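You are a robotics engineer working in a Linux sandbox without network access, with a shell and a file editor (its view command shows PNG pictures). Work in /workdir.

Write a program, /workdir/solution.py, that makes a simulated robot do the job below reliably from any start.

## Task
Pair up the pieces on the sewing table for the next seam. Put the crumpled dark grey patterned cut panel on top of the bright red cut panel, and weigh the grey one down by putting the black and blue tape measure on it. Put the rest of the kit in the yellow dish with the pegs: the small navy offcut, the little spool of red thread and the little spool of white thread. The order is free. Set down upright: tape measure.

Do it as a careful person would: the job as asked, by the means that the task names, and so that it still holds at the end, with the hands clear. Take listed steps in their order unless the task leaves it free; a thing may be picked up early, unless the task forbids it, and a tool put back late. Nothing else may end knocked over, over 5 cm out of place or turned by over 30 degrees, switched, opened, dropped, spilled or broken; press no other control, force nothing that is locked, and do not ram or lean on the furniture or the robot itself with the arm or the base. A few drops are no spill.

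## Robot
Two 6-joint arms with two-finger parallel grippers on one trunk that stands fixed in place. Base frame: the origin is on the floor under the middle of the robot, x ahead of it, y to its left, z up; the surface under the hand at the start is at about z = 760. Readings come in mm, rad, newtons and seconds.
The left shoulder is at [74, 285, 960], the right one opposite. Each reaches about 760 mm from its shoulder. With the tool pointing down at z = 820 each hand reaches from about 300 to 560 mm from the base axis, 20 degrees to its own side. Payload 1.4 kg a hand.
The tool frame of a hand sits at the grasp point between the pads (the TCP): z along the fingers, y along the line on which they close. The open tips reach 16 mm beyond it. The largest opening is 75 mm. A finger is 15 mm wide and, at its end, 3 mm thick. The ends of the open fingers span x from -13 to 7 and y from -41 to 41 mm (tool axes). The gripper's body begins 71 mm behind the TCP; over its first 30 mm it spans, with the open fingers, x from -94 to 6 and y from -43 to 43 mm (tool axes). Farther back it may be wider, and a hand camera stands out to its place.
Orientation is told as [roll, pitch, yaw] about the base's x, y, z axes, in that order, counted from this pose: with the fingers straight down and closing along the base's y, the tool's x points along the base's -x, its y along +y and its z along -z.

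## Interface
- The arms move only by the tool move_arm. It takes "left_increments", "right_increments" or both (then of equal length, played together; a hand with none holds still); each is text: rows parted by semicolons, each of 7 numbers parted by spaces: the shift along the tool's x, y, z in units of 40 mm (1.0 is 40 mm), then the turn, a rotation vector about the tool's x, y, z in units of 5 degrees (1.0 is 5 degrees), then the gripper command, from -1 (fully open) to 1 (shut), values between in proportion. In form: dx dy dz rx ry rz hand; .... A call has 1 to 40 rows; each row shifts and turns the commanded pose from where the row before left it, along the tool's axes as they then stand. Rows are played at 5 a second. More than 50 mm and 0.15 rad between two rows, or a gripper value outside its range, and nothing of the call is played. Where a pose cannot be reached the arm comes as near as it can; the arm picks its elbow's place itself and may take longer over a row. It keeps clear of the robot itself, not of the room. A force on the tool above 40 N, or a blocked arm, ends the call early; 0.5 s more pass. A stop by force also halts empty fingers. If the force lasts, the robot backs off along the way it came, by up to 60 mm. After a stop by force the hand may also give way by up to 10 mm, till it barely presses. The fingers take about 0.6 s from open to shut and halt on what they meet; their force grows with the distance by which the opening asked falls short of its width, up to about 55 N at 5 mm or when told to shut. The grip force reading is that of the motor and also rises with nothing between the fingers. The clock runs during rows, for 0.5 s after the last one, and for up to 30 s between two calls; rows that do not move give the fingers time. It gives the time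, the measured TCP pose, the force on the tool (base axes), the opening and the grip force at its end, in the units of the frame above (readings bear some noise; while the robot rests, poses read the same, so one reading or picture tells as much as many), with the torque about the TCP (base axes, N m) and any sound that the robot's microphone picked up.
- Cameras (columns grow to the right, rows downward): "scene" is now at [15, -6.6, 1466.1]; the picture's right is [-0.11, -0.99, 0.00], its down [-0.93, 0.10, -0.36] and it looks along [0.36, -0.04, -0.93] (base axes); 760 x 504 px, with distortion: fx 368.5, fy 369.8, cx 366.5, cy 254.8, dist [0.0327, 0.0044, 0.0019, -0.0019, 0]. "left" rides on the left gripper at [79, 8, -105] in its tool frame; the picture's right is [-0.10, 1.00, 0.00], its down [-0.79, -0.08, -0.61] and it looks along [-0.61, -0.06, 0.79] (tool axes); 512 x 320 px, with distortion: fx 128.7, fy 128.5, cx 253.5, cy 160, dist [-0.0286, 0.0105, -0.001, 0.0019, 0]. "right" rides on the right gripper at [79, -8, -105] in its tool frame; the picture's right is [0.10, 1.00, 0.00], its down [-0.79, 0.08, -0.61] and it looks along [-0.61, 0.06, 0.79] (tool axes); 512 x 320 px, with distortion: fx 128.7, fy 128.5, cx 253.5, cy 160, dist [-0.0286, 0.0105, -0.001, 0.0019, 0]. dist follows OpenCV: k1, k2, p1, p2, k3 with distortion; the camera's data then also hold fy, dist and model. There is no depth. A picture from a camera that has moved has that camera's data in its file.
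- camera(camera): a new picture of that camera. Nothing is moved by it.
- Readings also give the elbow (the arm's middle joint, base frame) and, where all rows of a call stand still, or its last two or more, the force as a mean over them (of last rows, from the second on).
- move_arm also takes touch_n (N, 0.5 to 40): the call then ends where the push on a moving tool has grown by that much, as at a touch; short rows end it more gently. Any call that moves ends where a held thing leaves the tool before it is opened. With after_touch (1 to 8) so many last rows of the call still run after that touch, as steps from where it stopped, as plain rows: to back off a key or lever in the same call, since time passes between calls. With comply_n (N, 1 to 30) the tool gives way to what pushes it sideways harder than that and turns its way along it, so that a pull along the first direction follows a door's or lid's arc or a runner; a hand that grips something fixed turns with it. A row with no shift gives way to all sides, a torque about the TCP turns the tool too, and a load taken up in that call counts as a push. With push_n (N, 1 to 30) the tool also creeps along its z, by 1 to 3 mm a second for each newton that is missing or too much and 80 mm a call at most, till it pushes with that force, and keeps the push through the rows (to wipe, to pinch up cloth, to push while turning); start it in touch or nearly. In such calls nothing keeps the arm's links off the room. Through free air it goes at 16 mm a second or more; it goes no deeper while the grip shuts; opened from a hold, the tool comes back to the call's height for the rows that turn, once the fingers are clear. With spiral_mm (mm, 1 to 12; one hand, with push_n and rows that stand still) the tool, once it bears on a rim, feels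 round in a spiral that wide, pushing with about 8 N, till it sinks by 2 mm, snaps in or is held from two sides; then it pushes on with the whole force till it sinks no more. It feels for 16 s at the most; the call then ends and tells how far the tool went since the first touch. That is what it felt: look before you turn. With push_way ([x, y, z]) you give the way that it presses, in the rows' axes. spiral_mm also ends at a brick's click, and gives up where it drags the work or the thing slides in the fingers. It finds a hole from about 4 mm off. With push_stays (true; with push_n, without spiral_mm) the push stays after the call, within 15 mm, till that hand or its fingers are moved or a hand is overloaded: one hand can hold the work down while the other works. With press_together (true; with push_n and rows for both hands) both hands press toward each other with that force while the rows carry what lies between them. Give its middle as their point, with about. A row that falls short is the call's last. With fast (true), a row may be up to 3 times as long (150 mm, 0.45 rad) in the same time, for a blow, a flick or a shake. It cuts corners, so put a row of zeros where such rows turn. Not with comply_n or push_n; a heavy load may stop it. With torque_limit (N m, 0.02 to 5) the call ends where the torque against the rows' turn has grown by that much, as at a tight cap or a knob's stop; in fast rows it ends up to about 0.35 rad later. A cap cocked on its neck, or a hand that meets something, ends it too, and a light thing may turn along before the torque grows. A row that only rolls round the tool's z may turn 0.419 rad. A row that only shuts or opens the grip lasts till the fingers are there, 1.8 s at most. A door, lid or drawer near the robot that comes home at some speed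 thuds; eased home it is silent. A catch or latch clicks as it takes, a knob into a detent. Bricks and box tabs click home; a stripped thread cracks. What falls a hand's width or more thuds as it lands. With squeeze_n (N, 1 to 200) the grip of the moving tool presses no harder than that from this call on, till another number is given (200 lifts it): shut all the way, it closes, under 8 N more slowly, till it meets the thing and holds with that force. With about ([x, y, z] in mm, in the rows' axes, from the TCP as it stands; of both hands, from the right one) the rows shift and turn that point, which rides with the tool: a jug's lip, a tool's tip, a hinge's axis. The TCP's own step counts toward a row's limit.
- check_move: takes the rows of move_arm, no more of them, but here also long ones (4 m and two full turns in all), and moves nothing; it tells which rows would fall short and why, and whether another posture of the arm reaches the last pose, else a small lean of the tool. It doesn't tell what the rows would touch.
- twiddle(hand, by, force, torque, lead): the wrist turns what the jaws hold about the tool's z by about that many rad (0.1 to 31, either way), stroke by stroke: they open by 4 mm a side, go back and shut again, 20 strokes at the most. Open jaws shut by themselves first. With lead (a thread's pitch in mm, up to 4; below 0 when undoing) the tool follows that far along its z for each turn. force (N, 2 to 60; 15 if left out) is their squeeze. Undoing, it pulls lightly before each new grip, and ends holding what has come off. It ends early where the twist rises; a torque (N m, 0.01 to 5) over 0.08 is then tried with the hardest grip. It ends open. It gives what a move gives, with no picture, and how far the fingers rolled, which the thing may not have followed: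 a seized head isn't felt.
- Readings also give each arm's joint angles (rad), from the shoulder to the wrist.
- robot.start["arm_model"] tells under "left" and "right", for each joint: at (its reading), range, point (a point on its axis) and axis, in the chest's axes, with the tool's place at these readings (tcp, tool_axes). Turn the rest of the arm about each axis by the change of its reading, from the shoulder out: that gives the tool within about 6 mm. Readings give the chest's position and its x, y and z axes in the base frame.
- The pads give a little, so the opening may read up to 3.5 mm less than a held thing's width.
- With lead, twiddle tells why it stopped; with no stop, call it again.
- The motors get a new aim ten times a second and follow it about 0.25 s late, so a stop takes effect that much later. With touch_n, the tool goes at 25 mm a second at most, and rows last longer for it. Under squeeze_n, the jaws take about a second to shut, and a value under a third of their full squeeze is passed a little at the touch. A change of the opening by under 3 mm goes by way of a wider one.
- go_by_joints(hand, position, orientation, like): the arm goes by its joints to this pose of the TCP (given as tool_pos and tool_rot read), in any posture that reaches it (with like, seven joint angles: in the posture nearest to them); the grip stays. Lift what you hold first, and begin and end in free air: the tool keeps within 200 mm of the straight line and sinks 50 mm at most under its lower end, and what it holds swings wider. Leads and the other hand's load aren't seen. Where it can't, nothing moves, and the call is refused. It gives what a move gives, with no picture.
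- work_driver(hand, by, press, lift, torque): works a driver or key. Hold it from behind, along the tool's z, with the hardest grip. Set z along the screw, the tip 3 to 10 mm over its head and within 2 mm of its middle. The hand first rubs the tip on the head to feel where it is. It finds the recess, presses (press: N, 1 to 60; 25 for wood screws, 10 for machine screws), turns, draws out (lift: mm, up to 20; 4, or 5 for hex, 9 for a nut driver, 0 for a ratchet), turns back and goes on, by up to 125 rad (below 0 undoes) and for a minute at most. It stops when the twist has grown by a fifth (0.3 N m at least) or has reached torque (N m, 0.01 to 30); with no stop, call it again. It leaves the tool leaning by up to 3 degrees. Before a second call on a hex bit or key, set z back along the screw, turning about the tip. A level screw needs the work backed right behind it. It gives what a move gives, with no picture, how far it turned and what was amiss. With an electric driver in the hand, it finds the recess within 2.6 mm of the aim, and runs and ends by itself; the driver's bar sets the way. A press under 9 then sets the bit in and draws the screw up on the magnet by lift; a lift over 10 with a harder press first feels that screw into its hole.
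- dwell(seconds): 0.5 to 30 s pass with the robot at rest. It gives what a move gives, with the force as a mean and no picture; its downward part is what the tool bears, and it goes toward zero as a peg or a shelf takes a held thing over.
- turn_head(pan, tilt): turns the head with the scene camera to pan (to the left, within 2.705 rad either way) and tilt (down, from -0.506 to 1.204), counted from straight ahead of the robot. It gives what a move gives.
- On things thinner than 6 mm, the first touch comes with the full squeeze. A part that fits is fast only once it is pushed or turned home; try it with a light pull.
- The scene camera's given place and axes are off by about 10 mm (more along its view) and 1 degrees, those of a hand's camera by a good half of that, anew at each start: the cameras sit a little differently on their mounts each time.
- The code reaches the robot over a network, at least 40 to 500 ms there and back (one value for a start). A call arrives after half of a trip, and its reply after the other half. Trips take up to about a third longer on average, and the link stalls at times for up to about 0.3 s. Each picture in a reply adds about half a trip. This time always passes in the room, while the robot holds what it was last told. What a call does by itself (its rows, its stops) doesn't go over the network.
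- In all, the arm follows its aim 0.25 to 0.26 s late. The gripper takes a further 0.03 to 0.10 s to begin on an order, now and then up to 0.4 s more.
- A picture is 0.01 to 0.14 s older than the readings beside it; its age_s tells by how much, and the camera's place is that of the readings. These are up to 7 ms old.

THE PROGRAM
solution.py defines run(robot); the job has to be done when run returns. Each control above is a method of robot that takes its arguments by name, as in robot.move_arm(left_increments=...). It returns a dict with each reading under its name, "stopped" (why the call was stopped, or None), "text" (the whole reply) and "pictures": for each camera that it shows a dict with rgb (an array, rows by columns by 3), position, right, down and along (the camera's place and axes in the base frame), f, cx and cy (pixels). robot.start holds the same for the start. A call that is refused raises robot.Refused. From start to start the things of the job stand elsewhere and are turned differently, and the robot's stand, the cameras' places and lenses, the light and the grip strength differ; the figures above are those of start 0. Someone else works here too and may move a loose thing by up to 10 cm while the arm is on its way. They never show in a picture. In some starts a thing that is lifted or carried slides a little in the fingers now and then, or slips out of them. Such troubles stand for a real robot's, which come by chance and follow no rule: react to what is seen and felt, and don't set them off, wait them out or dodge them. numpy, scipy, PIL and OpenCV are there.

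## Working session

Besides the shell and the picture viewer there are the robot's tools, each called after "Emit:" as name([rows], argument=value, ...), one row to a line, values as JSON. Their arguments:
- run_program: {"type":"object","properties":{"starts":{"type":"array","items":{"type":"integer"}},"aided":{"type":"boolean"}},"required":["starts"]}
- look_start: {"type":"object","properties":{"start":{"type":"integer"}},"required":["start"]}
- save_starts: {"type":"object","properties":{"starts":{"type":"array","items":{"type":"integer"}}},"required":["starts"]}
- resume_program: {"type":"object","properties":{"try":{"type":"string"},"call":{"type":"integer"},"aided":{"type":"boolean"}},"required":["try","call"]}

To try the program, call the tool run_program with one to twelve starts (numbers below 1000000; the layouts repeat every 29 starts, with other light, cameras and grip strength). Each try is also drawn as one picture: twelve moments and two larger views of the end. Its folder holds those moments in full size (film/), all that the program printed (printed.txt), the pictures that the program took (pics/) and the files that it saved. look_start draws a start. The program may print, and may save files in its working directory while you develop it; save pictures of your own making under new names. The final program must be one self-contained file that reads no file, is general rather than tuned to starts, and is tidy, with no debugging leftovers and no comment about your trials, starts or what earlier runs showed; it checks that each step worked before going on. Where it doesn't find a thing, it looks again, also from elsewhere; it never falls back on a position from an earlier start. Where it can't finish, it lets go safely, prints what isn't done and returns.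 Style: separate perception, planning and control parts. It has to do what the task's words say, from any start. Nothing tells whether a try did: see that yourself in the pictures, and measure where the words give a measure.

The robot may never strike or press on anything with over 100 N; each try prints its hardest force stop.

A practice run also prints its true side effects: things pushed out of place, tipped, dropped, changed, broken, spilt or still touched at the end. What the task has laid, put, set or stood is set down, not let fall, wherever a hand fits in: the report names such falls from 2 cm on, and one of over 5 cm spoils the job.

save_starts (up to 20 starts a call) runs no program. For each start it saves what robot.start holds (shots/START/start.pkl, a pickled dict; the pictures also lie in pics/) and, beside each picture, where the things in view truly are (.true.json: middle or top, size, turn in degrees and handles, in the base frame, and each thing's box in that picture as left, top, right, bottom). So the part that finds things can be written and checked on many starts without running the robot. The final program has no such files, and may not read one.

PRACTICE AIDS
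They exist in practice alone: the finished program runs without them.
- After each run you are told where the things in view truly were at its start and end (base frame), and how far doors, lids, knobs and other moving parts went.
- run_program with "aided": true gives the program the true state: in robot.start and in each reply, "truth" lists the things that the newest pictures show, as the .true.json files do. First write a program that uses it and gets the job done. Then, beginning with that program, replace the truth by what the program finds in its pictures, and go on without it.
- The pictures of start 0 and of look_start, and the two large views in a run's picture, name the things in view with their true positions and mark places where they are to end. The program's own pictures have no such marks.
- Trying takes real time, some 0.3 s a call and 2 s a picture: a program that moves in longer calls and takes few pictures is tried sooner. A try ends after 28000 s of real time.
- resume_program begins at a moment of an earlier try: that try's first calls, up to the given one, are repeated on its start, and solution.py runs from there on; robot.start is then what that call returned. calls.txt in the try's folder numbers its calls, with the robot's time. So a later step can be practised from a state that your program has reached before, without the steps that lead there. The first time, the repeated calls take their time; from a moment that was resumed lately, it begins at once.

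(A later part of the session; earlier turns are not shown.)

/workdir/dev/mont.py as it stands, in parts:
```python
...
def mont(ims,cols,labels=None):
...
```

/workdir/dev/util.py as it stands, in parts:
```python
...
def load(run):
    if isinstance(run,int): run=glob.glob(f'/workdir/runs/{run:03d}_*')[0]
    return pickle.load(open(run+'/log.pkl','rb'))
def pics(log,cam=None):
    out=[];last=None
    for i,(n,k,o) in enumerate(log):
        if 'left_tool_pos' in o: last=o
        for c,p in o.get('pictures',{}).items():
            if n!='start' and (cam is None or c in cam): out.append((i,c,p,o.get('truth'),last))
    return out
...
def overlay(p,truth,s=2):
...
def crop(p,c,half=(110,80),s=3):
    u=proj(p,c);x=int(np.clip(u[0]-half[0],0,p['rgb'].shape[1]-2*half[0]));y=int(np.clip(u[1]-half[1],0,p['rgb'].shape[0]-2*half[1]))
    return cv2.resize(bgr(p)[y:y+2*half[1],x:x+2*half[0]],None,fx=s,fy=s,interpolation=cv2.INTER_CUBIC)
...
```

View /workdir/view/a.png

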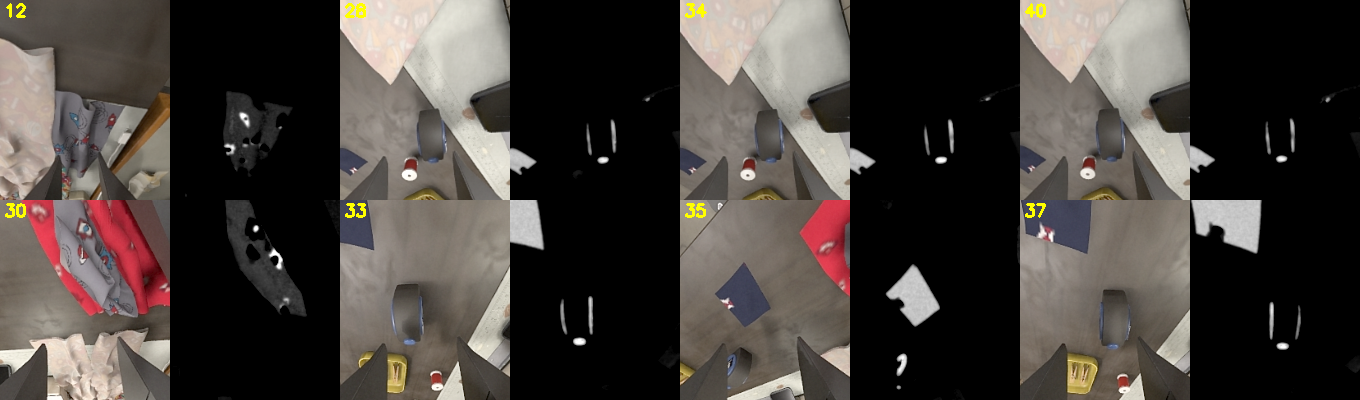

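```bash
cd /workdir && python -m dev.rep 010_start17 '.' 141 158; python -m dev.rep 010_start21 'STEP|SIGHT|TEXT|SURV' 125 300 | cut -c1-330 | head -24; rm view/a.png; python - <<'E'
from dev.util import *
import dev.S as S
ims=[];lab=[]
P={x[0]:x for x in pics(load('runs/010_start17'))}
for i in (96,107,109,124,141,148):
    _,c,p,t,o=P[i];ims.append(overlay(p,t,2)[:400,340:680]);lab.append(i)
    print(i,o[c+'_tool_pos'],[(x['centre'],x['tilt']) for x in t if 'spool' in x['name']])
ims.append(crop(P[161][2],[538,-64,780],(42,50),4));lab.append(161)
P={x[0]:x for x in pics(load('runs/010_start21'))}
ims.append(crop(P[125][2],[217,264,780],(68,80),2.5));lab.append(125)
cv2.imwrite('view/a.png',np.uint8(255*(mont(ims,4,lab)/255)**.7))
E
```

```text
== runs/010_start17
141 SIGHT white spool [ 608 -159 781] y0 q0.87
142 r [ 593 -163 826 15 30 0 ] [ 1 -2 9] [ 0 -0 1] 59.8
143 r [ 603 -160 786 15 30 0 ] [-2 -3 4] [-8 -2 0] 59.8
144 r [ 605 -157 782 15 30 0 ] [-2 -2 3] [-9 -3 1] 59.8
145 r [ 605 -157 782 15 30 0 ] [ 0 -1 4] [-1 -1 0] 22.8
146 r [ 590 -163 836 15 30 0 ] [ 0 -0 -6] [ 9 1 -1 ] 22.8
147 r [547 -80 841 15 30 0 ] [-0 -2 -8] [ 2 1 -1] 22.8
148 SIGHT dish [535 -72 772] y135 q0.47
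149 r [552 -81 833 15 30 0 ] [-3 -0 -0] [-9 -4 -0] 22.8
150 r [560 -79 810 15 30 0 ] [-3 0 1] [-4 -1 0] 22.8
151 r [563 -79 808 15 30 0 ] [-2 1 2] [-10 -3 0] 22.8
152 r [563 -79 804 15 30 0 ] [-2 1 2] [1 2 0] 22.8
153 r [563 -79 800 15 30 0 ] [-0 2 4] [-2 -0 0] 22.8
154 r [563 -79 796 15 30 0 ] [1 3 6] [-1 0 1] 22.8
155 r [563 -79 792 15 30 0 ] [2 3 8] [1 1 1] 22.8
156 r [563 -79 788 15 30 0 ] [ 3 3 11] [-1 0 2] 22.8
157 r [563 -79 788 15 30 0 ] [ 3 2 10] [-1 0 1] 41.8
158 r [542 -85 868 15 30 0 ] [-2 -1 -9] [ 1 -0 -1] 41.8
== runs/010_start21
125 TRUE grey c [226, 281, 768] tilt 0 yaw None; tape m [217, 264, 797] tilt 2 yaw 47.0
147 SURVEY [-17 -13 0 ] dish [514 -52 772] y136 q0.75; navy offcut [296 102 763 ] y45 q1.00 69x54; red spool [605 42 781] y0 q0.95; white spool [701 -97 781] y0 q1.09; tape measure [208 260 792] y48 q0.57; grey panel [227 326 773 ] y45 q1.00 65x42; red panel [190 285 777 ] y65 q1.00 194x128
147 STEP tape measure Plan(hand='left', grasp=([208, 260, 792, 48, -20, 0 ]), release=([227, 326, 800, 60, -20, 0 ]), cost=(16.71))
149 SIGHT tape measure [213 257 792] y47 q0.43
151 SIGHT tape measure [211 259 792] y45 q0.45
167 TRUE tape m [235, 335, 796] tilt 3 yaw 61.0
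174 SURVEY [-14 -14 0 ] dish [516 -54 772] y135 q0.76; navy offcut [299 101 763 ] y45 q1.00 69x54; red spool [607 41 781] y0 q0.94; white spool [705 -98 781] y0 q1.11; grey panel [226 253 773 ] y90 q1.00 86x40; tape measure [227 331 792] y59 q0.56; red panel [210 292 777 ] y90 q1.00 234x104
174 STEP navy offcut Plan(hand='right', grasp=([299, 101, 776, 45, 10, 0 ]), release=([509, -47, 799, 45, 20, 0 ]), cost=(4.16))
176 SIGHT navy offcut [302 116 763 ] y45 q1.00 69x55
178 SIGHT navy offcut [302 116 763 ] y45 q1.00 69x55
188 SIGHT dish [524 -48 772] y134 q0.74
196 TRUE navy o [520, -47, 781] tilt 0 yaw None
203 SURVEY [-10 -8 0 ] dish [521 -47 772] y135 q0.76; red spool [612 48 781] y0 q0.97; white spool [710 -91 781] y0 q1.12; grey panel [226 258 773 ] y90 q1.00 88x48; tape measure [232 338 792] y61 q0.56; navy offcut [522 -39 763 ] y37 q1.00 65x27; red panel [191 263 777 ] y71 q1.00 192x119
203 STEP red spool Plan(hand='left', grasp=([607, 51, 785, -30, 40, 0 ]), release=([527, -72, 801, -45, 40, 0 ]), cost=(5.03))
205 SIGHT red spool [604 37 781] y0 q1.12
207 SIGHT red spool [652 18 781] y0 q0.99
209 SIGHT red spool [673 14 781] y0 q0.94
211 SIGHT red spool [670 17 781] y0 q0.93
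219 SIGHT dish [515 -50 772] y132 q0.66
220 TEXT stopped in row 1 (left hand): the held thing left the tool; the commanded pose is now the measured one | ["left joints allow a turn about the tool's z of: [1.92, -2
225 TRUE redS [695, -106, 774] tilt 90 yaw 5.0
241 SURVEY [-15 -12 0 ] dish [517 -52 772] y136 q0.76; white spool [494 216 774 ] y136 q0.44 LYING; grey panel [222 254 773 ] y90 q1.00 88x48; tape measure [227 333 792] y61 q0.56; navy offcut [529 -52 763 ] y41 q1.00 64x27; red spool [ 688 -105 774 ] y94 q0.90 LYING; red panel [193 251 777 ] y72 q1.00 169x120
241 STEP white spool Plan(hand='left', grasp=([494, 216, 780, -43, 25, 12 ]), release=([493, -46, 794, -43, 25, 0 ]), cost=(6.95))
96 [519.2, -71.3, 842.6] [([483.0, 87.0, 781.0], 0), ([626.0, -157.0, 781.0], 0)]
107 [465.4, 63.0, 840.3] [([540.0, 145.0, 781.0], 0), ([626.0, -157.0, 781.0], 0)]
109 [504.0, 102.0, 841.3] [([540.0, 145.0, 781.0], 0), ([626.0, -157.0, 781.0], 0)]
124 [502.8, -54.9, 844.9] [([494.0, -39.0, 837.0], 1), ([626.0, -157.0, 781.0], 0)]
141 [597.0, -164.7, 846.0] [([507.0, -59.0, 796.0], 0), ([626.0, -157.0, 781.0], 0)]
148 [546.5, -82.6, 832.9] [([507.0, -59.0, 796.0], 0), ([565.0, -74.0, 826.0], 2)]
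```

View /workdir/view/a.png

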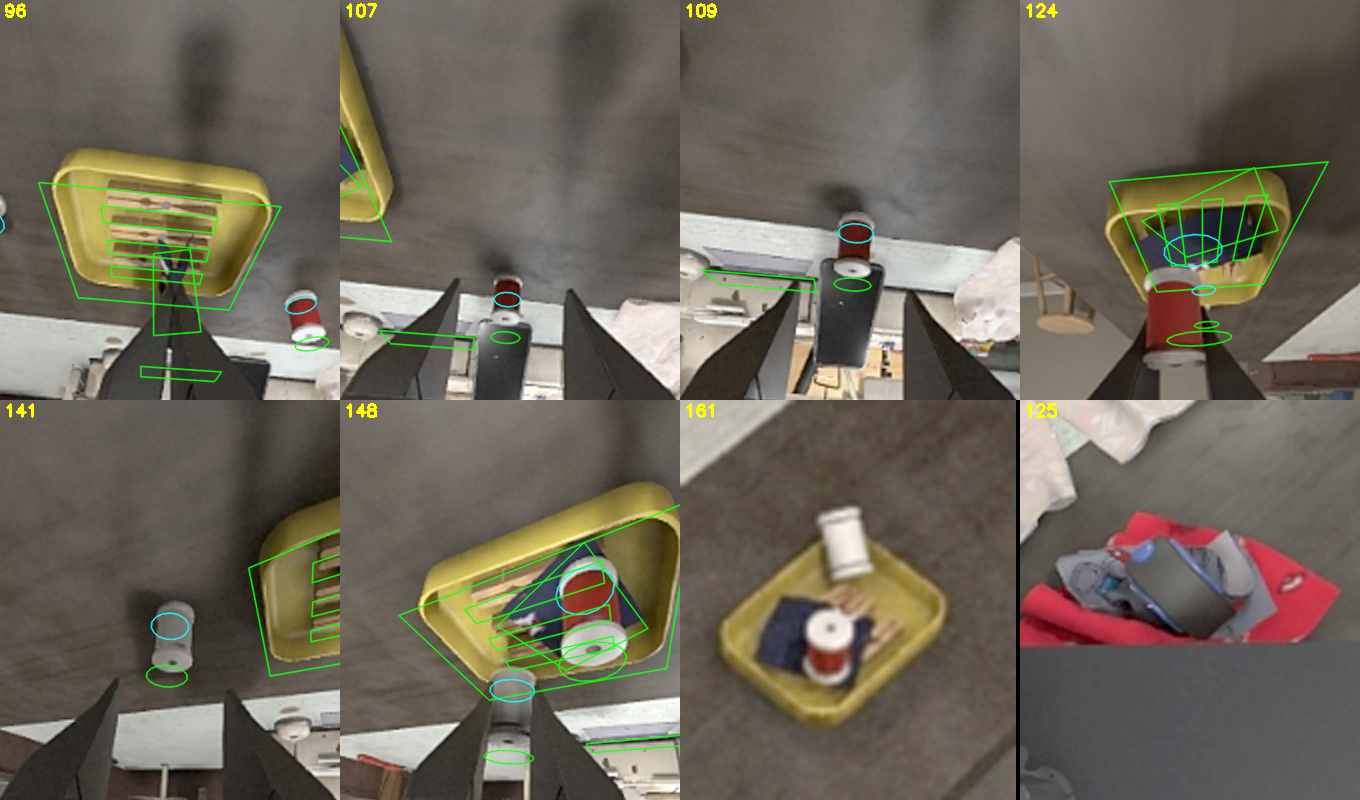

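```bash
cd /workdir && wc -l src/*.py dev/*.py && cat build.sh && cat src/a_common.py
```

```text
  139 src/a_common.py
  374 src/b_perceive.py
  388 src/c_plan.py
  148 src/d_control.py
  277 src/e_job.py
    2 dev/S.py
   65 dev/base.py
   23 dev/e1.py
   25 dev/e2.py
   42 dev/e3.py
   32 dev/e4.py
   50 dev/e5.py
   22 dev/layouts.py
   34 dev/log.py
   10 dev/mont.py
   25 dev/rep.py
   45 dev/t_fit.py
    8 dev/t_hand.py
   34 dev/t_plan.py
   16 dev/t_scene.py
   19 dev/t_side.py
   19 dev/t_spool.py
   14 dev/truth.py
   57 dev/util.py
 1868 total
#!/bin/sh
# ./build.sh -> practice build with logging; ./build.sh final -> final file
cd /workdir; if [ "$1" = final ]; then cat src/[a-e]_*.py > solution.py; else cat src/[a-e]_*.py $1 dev/log.py > solution.py; fi; python -c "import solution"
"""Pair up two cut panels under a tape measure and tidy the rest of the kit into the peg dish.

Parts: shared geometry, perception, planning, control and the job itself.
Lengths are in mm and angles in degrees, in the robot's base frame, unless said otherwise.
A pose of a hand is an array [x, y, z, yaw, lean, roll]: yaw is the way the hand faces (from its
camera to its fingers), lean tips the fingers that way and roll tips them to the side.
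"""
import itertools
from dataclasses import dataclass, replace

import cv2
import numpy as np
from scipy import ndimage
from scipy.spatial import ConvexHull
from scipy.spatial.transform import Rotation

# ======================================================================================
# Shared geometry
# ======================================================================================

TABLE_Z = 760.0
FULL_OPENING = 75.0
TIP_REACH = 16.0
UP = np.array([0.0, 0.0, 1.0])
FINGERS_DOWN = np.diag([-1.0, 1.0, -1.0])
SIDE = {"left": 1, "right": -1}

GREY, RED, OFFCUT, TAPE, DISH = "grey panel", "red panel", "navy offcut", "tape measure", "dish"
THREADS = {"red spool": "red", "white spool": "white"}
GOALS = {GREY: RED, TAPE: GREY, OFFCUT: DISH, **dict.fromkeys(THREADS, DISH)}
CLOTHS = (GREY, RED, OFFCUT)

BOARD_DEPTH = 320.0
PEG_TOPS = 14.0
TAPE_SIZE = (76.0, 35.0, 65.0)
SPOOL_SIZE = (28.0, 28.0, 43.0)
DISH_SIZE = (130.0, 100.0, 25.0)


def wrap(angle, period=360.0):
    return (angle + period / 2) % period - period / 2


def heading(yaw):
    """The level unit vector that points along yaw."""
    yaw = np.radians(yaw)
    return np.stack([np.cos(yaw), np.sin(yaw), 0 * yaw], -1)


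def bearing(vector):
    return np.degrees(np.arctan2(vector[..., 1], vector[..., 0]))


def unit(vector):
    return vector / np.maximum(np.linalg.norm(vector, axis=-1, keepdims=True), 1e-9)


def tool_axes(pose):
    """The tool's axes, as columns, at one pose or many."""
    angles = np.asarray(pose)[..., [3, 5, 4]] * [1, 1, -1]
    turn = Rotation.from_euler("ZXY", angles.reshape(-1, 3), degrees=True).as_matrix()
    return (turn @ FINGERS_DOWN).reshape(angles.shape + (3,))


def pose_of(position, axes, near_yaw):
    yaw, roll, pitch = Rotation.from_matrix(axes @ FINGERS_DOWN).as_euler("ZXY", degrees=True)
    return np.array([*position, near_yaw + wrap(yaw - near_yaw), -pitch, roll])


def shifted(pose, offset):
    moved = np.array(pose, float)
    moved[..., :3] += offset
    return moved


@dataclass
class Thing:
    """A thing on the table, as the upright box around it; yaw is the way of its first size.

    A cloth also has cover: the points of the table on which it was seen.
    """
    name: str
    centre: np.ndarray
    size: tuple
    yaw: float = 0.0
    upright: bool = True
    quality: float = 1.0
    cover: np.ndarray = None
    seen_close: bool = False

    @property
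    def top(self):
        return self.centre[2] + self.size[2] / 2

    def local(self, points):
        axes = np.array([heading(self.yaw), heading(self.yaw + 90), UP])
        return (points - self.centre) @ axes.T

    def distance(self, points):
        """The distance of points from the box, below zero inside it."""
        excess = np.abs(self.local(points)) - np.array(self.size) / 2
        return np.linalg.norm(np.maximum(excess, 0), axis=-1) + np.minimum(excess.max(-1), 0)

    def margin(self, points):
        """How far points lie inside the thing's outline, seen from above."""
        if self.cover is None:
            return (np.array(self.size[:2]) / 2 - np.abs(self.local(points)[..., :2])).min(-1)
        sides = ConvexHull(self.cover[:, :2]).equations
        return -(points[..., :2] @ sides[:, :2].T + sides[:, 2]).max(-1)

    def moved(self, offset):
        return replace(self, centre=self.centre + offset,
                       cover=None if self.cover is None else self.cover + offset)


@dataclass
class Seam:
    """The line on which the dark front board meets the pale top that bears the machine."""
    normal: np.ndarray
    offset: float

    def depth(self, points):
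        return points @ self.normal - self.offset


@dataclass
class Table:
    """What is known of the sewing table: its seam and the things on it, by name."""
    seam: Seam
    things: dict

    def correct(self, offset):
        """Shifts all that only the head camera has seen."""
        self.seam.offset += self.seam.normal @ offset
        self.things = {name: thing if thing.seen_close else thing.moved(offset)
                       for name, thing in self.things.items()}


MOUNT = Thing("robot's mounting plate", np.array([0.0, 0.0, 880.0]), (320.0, 800.0, 30.0))
```

```bash
cd /workdir && cat src/b_perceive.py
```

```text
# ======================================================================================
# Perception
# ======================================================================================


def ramp(value, low, high):
    return np.clip((value - low) / (high - low), 0, 1)


def blur(image, sigma):
    return cv2.GaussianBlur(image.astype(np.float32), (0, 0), sigma)


class Picture:
    """One camera picture, as maps of how much each pixel has of the colours that matter."""

    def __init__(self, data, correction=0.0):
        self.data = data
        self.position = np.array(data["position"]) + correction
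        self.axes = np.array([data["right"], data["down"], data["along"]])
        red, green, blue = np.log(blur(data["rgb"], 0.6) + 8).transpose(2, 0, 1)
        light, warm, cool = (red + green + blue) / 3, red - green, blue - green
        plain = (np.abs(warm) < 0.25) & (np.abs(cool) < 0.25)
        pale = plain & (light >= np.percentile(light[plain], 80))
        cool = cool - np.clip(np.median(cool[pale]) + 0.07, -0.04, 0.04)
        self.maps = {
            "light": light,
            "red": ramp(warm + 0.7 * np.minimum(cool, 0), 0.35, 0.7),
            "yellow": ramp(cool, -0.3, -0.6) * ramp(warm, 0.42, 0.3),
            "blue": ramp(cool - warm, -0.05, 0.55) * ramp(cool, -0.05, 0.1),
            "navy": ramp(cool, 0.08, 0.24) * ramp(warm, 0.2, 0.08) * ramp(light, 4.7, 4.4),
            "grey": ramp(cool, -0.03, 0.05) * ramp(warm, 0.45, 0.25) * ramp(light, 5.3, 5.1),
            "white": ramp(np.hypot(warm - 0.02, cool + 0.04), 0.22, 0.11) * ramp(light, 3.6, 4.1),
        }

    def pixels(self, points):
        data = self.data
        x, y, z = np.moveaxis((points - self.position) @ self.axes.T, -1, 0)
        x, y = x / np.maximum(z, 1), y / np.maximum(z, 1)
        k1, k2, p1, p2, k3 = data["dist"]
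        r2 = np.minimum(x * x + y * y, 9)
        radial = 1 + r2 * (k1 + r2 * (k2 + r2 * k3))
        column = data["f"] * (x * radial + 2 * p1 * x * y + p2 * (r2 + 2 * x * x)) + data["cx"]
        row = data["fy"] * (y * radial + p1 * (r2 + 2 * y * y) + 2 * p2 * x * y) + data["cy"]
        return np.stack([np.where(z > 1, row, -1), column])

    def sample(self, points, *colours):
        """The named maps at the places where points appear; zero outside the picture."""
        pixels = self.pixels(points)
        values = [ndimage.map_coordinates(self.maps[colour], pixels, order=1) for colour in colours]
        return values if len(values) > 1 else values[0]

    def erase(self, colour, points):
        """Clears a map in and around the outline of the points."""
        outline = cv2.convexHull(self.pixels(points)[::-1].T.round().astype(np.int32))
        cv2.fillConvexPoly(self.maps[colour], outline, 0)
        cv2.polylines(self.maps[colour], [outline], True, 0, 7)


@dataclass
class Area:
    """A round part of the table to search, cut down to some depths behind the seam."""
    centre: np.ndarray
    radius: float
    seam: Seam = None
    depths: tuple = (-BOARD_DEPTH, 50.0)

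    def grid(self, height, step):
        """A square of points at a height over the table, and which of them belong to the area."""
        steps = np.arange(-self.radius, self.radius + step, step)
        x, y = np.meshgrid(steps, steps, indexing="ij")
        points = np.stack([x + self.centre[0], y + self.centre[1], 0 * x + TABLE_Z + height], -1)
        inside = np.hypot(x, y) <= self.radius
        if self.seam:
            depth = self.seam.depth(points)
            inside &= (depth > self.depths[0]) & (depth < self.depths[1])
        return points, inside


def behind_mount(picture, points):
    """Whether the robot's mounting plate hides the points from the camera."""
    if picture.position[2] < MOUNT.top:
        return np.zeros(points.shape[:-1], bool)
    share = (MOUNT.top - points[..., 2:]) / (picture.position[2] - points[..., 2:])
    return MOUNT.distance(points + share * (picture.position - points)) < 12


def find_seam(picture):
    """The longest straight border with dark in front of it and pale behind it."""
    def contrast(yaw, offsets):
        along = np.arange(-800, 800, 8)[:, None] * heading(yaw + 90)
        points = offsets[:, None, None] * heading(yaw) + along + TABLE_Z * UP
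        score = 1.0
        for gap in (5, 14):
            front = picture.sample(points - gap * heading(yaw), "light")
            back, white = picture.sample(points + gap * heading(yaw), "light", "white")
            score = score * ramp(back - front, 0.1, 0.9) * white * (front > 0)
        return 8 * score.sum(-1)

    yaw, offset = 0.0, 550.0
    for yaws, offsets in ((np.arange(-70, 70, 1.0), np.arange(-300, 300, 4.0)),
                          (np.arange(-1, 1, 0.1), np.arange(-10, 10, 0.5))):
        scores = np.array([contrast(yaw + change, offset + offsets) for change in yaws])
        i, j = np.unravel_index(scores.argmax(), scores.shape)
        yaw, offset = yaw + yaws[i], offset + offsets[j]
    return Seam(heading(yaw), offset) if scores.max() > 200 else None


# ---- Cloth: patches of one colour, seen from straight above ----

CELL = 2.0


def disc(diameter):
    cells = 2 * int(diameter / CELL / 2) + 1
    return cv2.getStructuringElement(cv2.MORPH_ELLIPSE, (cells, cells))


def patches(picture, area, colour, height, narrowest):
    """The points of each patch of a colour, with its print filled in; the largest comes first."""
    points, inside = area.grid(height, CELL)
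    mask = (blur(picture.sample(points, colour), 1.2) > 0.5) & inside & ~behind_mount(picture, points)
    mask = cv2.morphologyEx(mask.astype(np.uint8), cv2.MORPH_CLOSE, disc(10))
    holes, _ = ndimage.label(mask == 0)
    mask[np.bincount(holes.ravel())[holes] * CELL**2 < 800] = 1
    labels, count = ndimage.label(cv2.morphologyEx(mask, cv2.MORPH_OPEN, disc(narrowest)))
    return sorted((points[labels == label + 1] for label in range(count)), key=len, reverse=True)


def cloth(name, points, height):
    _, sides, yaw = cv2.minAreaRect(points[:, :2].astype(np.float32))
    centre = np.array([*points.mean(0)[:2], TABLE_Z + height / 2])
    return Thing(name, centre, (max(sides), min(sides), height), yaw + 90 * (sides[1] > sides[0]),
                 cover=points)


def sized(found, least, most=np.inf):
    return [points for points in found if least < len(points) * CELL**2 < most]


def find_red_panel(picture, area):
    parts = sized(patches(picture, area, "red", 8, 14), 900)
    if not sized(parts, 2500):
        return None
    near = [part for part in parts if np.linalg.norm(part.mean(0) - parts[0].mean(0)) < 170]
    return cloth(RED, np.concatenate(near), 34)


def find_grey_panel(picture, area):
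    for points in sized(patches(picture, area, "grey", 8, 26), 1800, 25000):
        if picture.sample(points, "navy").mean() < 0.4:
            return cloth(GREY, points, 26)
    return None


def find_offcut(picture, area):
    for points in sized(patches(picture, area, "navy", 3, 18), 1000, 8000):
        if picture.sample(points, "navy").mean() > 0.78:
            return cloth(OFFCUT, points, 6)
    return None


# ---- Rigid things: a model of their looks, tried at many places ----


def best_fit(score, places, step, turn=0.0):
    """The best [x, y, yaw] and its score: the most promising places, refined on ever finer grids."""
    if not len(places):
        return None, -np.inf
    scores = np.concatenate([score(part) for part in np.array_split(places, len(places) // 2000 + 1)])
    moves = np.array(list(itertools.product((-step, 0, step), (-step, 0, step), {-turn, 0, turn})))
    fits = []
    for _ in range(6):
        place = places[scores.argmax()]
        close = np.linalg.norm((places - place)[:, :2], axis=1) < 3 * step
        scores[close & (np.abs(wrap((places - place)[:, 2])) <= 2 * turn)] = -np.inf
        for scale in (0.6, 0.6, 0.4, 0.25, 0.15, 0.1):
            values = score(place + scale * moves)
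            place = place + scale * moves[values.argmax()]
        fits.append((place, values.max()))
    return max(fits, key=lambda fit: fit[1])


def places_near(picture, area, colour, height, reach, step, yaws=(0,)):
    """Places [x, y, yaw] in the area that have some of a colour within reach."""
    points, inside = area.grid(height, CELL)
    near = ndimage.distance_transform_edt(picture.sample(points, colour) < 0.7) * CELL <= reach
    every = np.s_[::int(step / CELL), ::int(step / CELL)]
    spots = points[every][(near & inside)[every]]
    spots = spots[~behind_mount(picture, spots), :2]
    return np.column_stack([np.repeat(spots, len(yaws), 0), np.tile(yaws, len(spots))])


def frames(places, height):
    """The centres, and the axes as rows, of things at places."""
    centres = np.column_stack([places[:, :2], np.full(len(places), TABLE_Z + height)])
    ahead = heading(places[:, 2])
    return centres[:, None], np.stack([ahead, np.cross(UP, ahead), 0 * ahead + UP], 1)


def ring(radius, height, angles):
    return radius * heading(np.asarray(angles, float)) + height * UP


def find_dish(picture, area):
    """Fits the dish's outline, which has yellow inside it and none outside."""
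    length, width, height = DISH_SIZE
    steps = np.linspace(-0.36, 0.36, 8)
    half = np.array([(length * s, width / 2, 0, 0, 1, 0) for s in steps]
                    + [(length / 2, width * s, 0, 1, 0, 0) for s in steps])
    rim, outward = np.split(np.concatenate([half, -half]), 2, axis=1)

    def score(places):
        centres, axes = frames(places, height)
        points, normals = centres + rim @ axes, outward @ axes
        wall_shows = (normals * (picture.position - points)).sum(-1, keepdims=True) > 0
        points = points - wall_shows * 0.4 * height * UP
        return sum(sign * picture.sample(points + gap * normals, "yellow").mean(-1)
                   for gap, sign in ((-5, 1), (0, 1), (4, -1), (9, -1))) / 2

    places = places_near(picture, area, "yellow", height, 30, 10, range(0, 180, 15))
    place, quality = best_fit(score, places, 10, 15)
    if quality < 0.35:
        return None
    return Thing(DISH, np.array([*place[:2], TABLE_Z + height / 2]), DISH_SIZE, place[2], quality=quality)


def spool_likeness(picture, thread, centres, axes, crowded):
    """How much it looks as if a spool of that thread lay along each axis through each centre.

    Where it is crowded, a part of the spool may be hidden.
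    """
    end = SPOOL_SIZE[2] / 2
    view = unit(picture.position - centres)
    facing = (axes * view).sum(-1)
    axes, facing = np.where(facing[:, None] < 0, -axes, axes), np.abs(facing)
    side = unit(np.cross(axes, view))
    turned = np.stack([np.cross(side, axes), side, axes], 1)

    def seen(points, *colours):
        return picture.sample(centres[:, None] + points @ turned, *colours)

    def outline(margin):
        radius, arc = SPOOL_SIZE[0] / 2 + margin, np.linspace(-75, 75, 6)
        caps = ring(radius, -end - margin * heading(arc)[:, :1], arc)
        flanks = ring(radius - 1, np.linspace(-15, 15, 6)[:, None], [90])
        return np.concatenate([caps, -caps, flanks, -flanks])

    step, red, yellow = np.subtract(*[seen(outline(gap), "light", "red", "yellow") for gap in (-2.5, 3)])
    edges = np.tanh(np.maximum(step, -0.6 * step) / 0.4 + 2 * np.maximum(red - yellow, 0))
    edges = edges.reshape(-1, 4, 6).mean(-1)
    cap_light, cap = seen(ring(9, end, range(0, 360, 45)), "light", "white")
    hole = np.tanh((cap_light.min(-1) - seen(ring(0, end, [0]), "light")[:, 0]) / 0.15)
    cap_shows = ramp(facing, 0.15, 0.4)
    red, white = seen(np.concatenate([ring(12.7, z, (-40, 0, 40)) for z in (-13, -4, 6)]), "red", "white")
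    wound = np.sort(red if thread == "red" else white * (1 - red))[:, 4 * crowded:].mean(-1)
    if thread == "red":
        wound = np.minimum(wound * (1.2 + 3 * ramp(facing, 0.9, 0.97)), 1)
    else:
        wound = wound * ramp(red[:, 6:].mean(-1), 0.7, 0.2)
    weakest = edges[:, 1] if crowded else edges[:, [0, 2, 3]].min(-1)
    shape = 0.6 * edges.mean(-1) + 0.4 * weakest + 0.15 * hole * cap_shows
    apart = 1 - seen(outline(7), "red").mean(-1)
    return shape * wound * apart * (1 - cap_shows * (1 - cap.mean(-1)))


def find_spool(picture, area, name, floor=0.0):
    """Finds a spool that stands or lies on something floor above the table."""
    thread = THREADS[name]
    diameter, _, length = SPOOL_SIZE
    found = []
    for upright, size in ((True, SPOOL_SIZE), (False, (length, diameter, diameter))):
        height = floor + size[2] / 2

        def score(places):
            centres, axes = frames(places, height)
            return spool_likeness(picture, thread, centres[:, 0], axes[:, 2 if upright else 0], floor > 5)

        yaws, turn = ((0,), 0) if upright else (range(0, 180, 30), 30)
        place, quality = best_fit(score, places_near(picture, area, thread, height, 16, 4, yaws), 4, turn)
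        if quality > 0.45:
            found.append(Thing(name, np.array([*place[:2], TABLE_Z + height]), size, place[2], upright,
                               quality - 0.05 * (not upright)))
    return max(found, key=lambda spool: spool.quality, default=None)


def tape_skin():
    """Points on the tape measure, from its hub; their normals, scaled by area; which are blue."""
    skin = []
    for side in (-1, 1):
        for x, z in itertools.product(np.arange(-20, 21, 5), repeat=2):
            covered = abs(x) < 11 if side > 0 else (abs(x) < 19 and abs(z) < 12)
            if np.hypot(x, z) < 23:
                skin.append([x, 17.3 * side, z, 0, 25 * side, 0, not covered])
        for x, z, _ in heading(np.arange(0, 360, 15)):
            skin.append([25.5 * x, 16.5 * side, 25.5 * z, 18 * x, 16 * side, 18 * z, True])
            skin.append([30.5 * x, 15 * side, 30.5 * z, 0, 30 * side, 0, False])
    for angle, y in itertools.product(np.arange(-40, 221, 7.5), np.arange(-10, 11, 4)):
        x, z, _ = heading(angle)
        button = np.hypot((angle - 53) / 18, y / 8.5) < 1
        radius = 34.5 if button else 32.5
        skin.append([radius * x, y, radius * z, 17 * x, 0, 17 * z, button])
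    skin = np.array(skin, float)
    return skin[:, :3], skin[:, 3:6], skin[:, 6]


def find_tape(picture, area, floor=0.0):
    """Fits the blue side plates and the blue button on the tape measure's black case."""
    offcut = find_offcut(picture, replace(area, radius=area.radius + 90))
    if offcut and sized([offcut.cover], 1600):
        picture.erase("blue", offcut.cover)
    points, normals, is_blue = tape_skin()
    length, thickness, tall = TAPE_SIZE
    found = []
    for roll in (0, 90, -90):
        size = TAPE_SIZE if roll == 0 else (length, tall, thickness)
        height = floor + size[2] / 2
        tipped = Rotation.from_euler("x", roll, degrees=True).as_matrix().T

        def score(places):
            centres, axes = frames(places, height)
            skin = centres + points @ tipped @ axes
            view = unit(picture.position - centres) @ axes.transpose(0, 2, 1)
            shown = np.maximum(view[:, 0] @ (normals @ tipped).T, 0)
            blue, light = picture.sample(skin, "blue", "light")
            wrong = np.maximum(blue, 0.5 * ramp(light, 4.6, 5.0))
            missed = (shown * np.where(is_blue, 1 - blue, wrong)).sum(-1)
            met = (shown * is_blue * blue).sum(-1)
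            return met / (met + missed + 30)

        places = places_near(picture, area, "blue", height + 16, 22, 6, range(0, 360, 24))
        place, quality = best_fit(score, places, 6, 24)
        if quality > 0.26:
            found.append(Thing(TAPE, np.array([*place[:2], TABLE_Z + height]), size, place[2], roll == 0,
                               quality - 0.06 * (roll != 0)))
    return max(found, key=lambda tape: tape.quality, default=None)


# ---- The whole table ----


def find(picture, area, name, floor=0.0):
    if name in THREADS:
        return find_spool(picture, area, name, floor)
    if name == TAPE:
        return find_tape(picture, area, floor)
    if name == GREY:
        return find_grey_panel(picture, replace(area, depths=(-BOARD_DEPTH, 200)))
    return {RED: find_red_panel, OFFCUT: find_offcut, DISH: find_dish}[name](picture, area)


def find_again(picture, seam, thing):
    """Looks for a thing close up, as far round its last place as it may have been moved."""
    floor = thing.top - thing.size[2] - TABLE_Z
    radius = 135 + (thing.size[0] / 2 if thing.name in CLOTHS else 0)
    return find(picture, Area(thing.centre, radius, seam), thing.name, floor)


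def find_all(picture, seam):
    """The things that an overview shows. The kit is sought from the red panel on to the right."""
    red = find(picture, Area(seam.normal * seam.offset, 750, seam), RED)
    corner = red.centre if red else seam.normal * seam.offset
    board = Area(corner + 500 * np.cross(seam.normal, UP), 620, seam)
    found = {name: find(picture, board, name) for name in (DISH, OFFCUT, TAPE, *THREADS)}
    found.update({RED: red, GREY: find(picture, Area(corner, 380, seam), GREY)})
    dish = found[DISH]
    for name in THREADS if dish else ():
        loose, kept = found[name], find(picture, Area(dish.centre, 66), name, PEG_TOPS)
        if kept and dish.margin(kept.centre) > 5:
            if not loose or dish.margin(loose.centre) > -2 or kept.quality > loose.quality + 0.1:
                found[name] = kept
    return {name: thing for name, thing in found.items() if thing}
```

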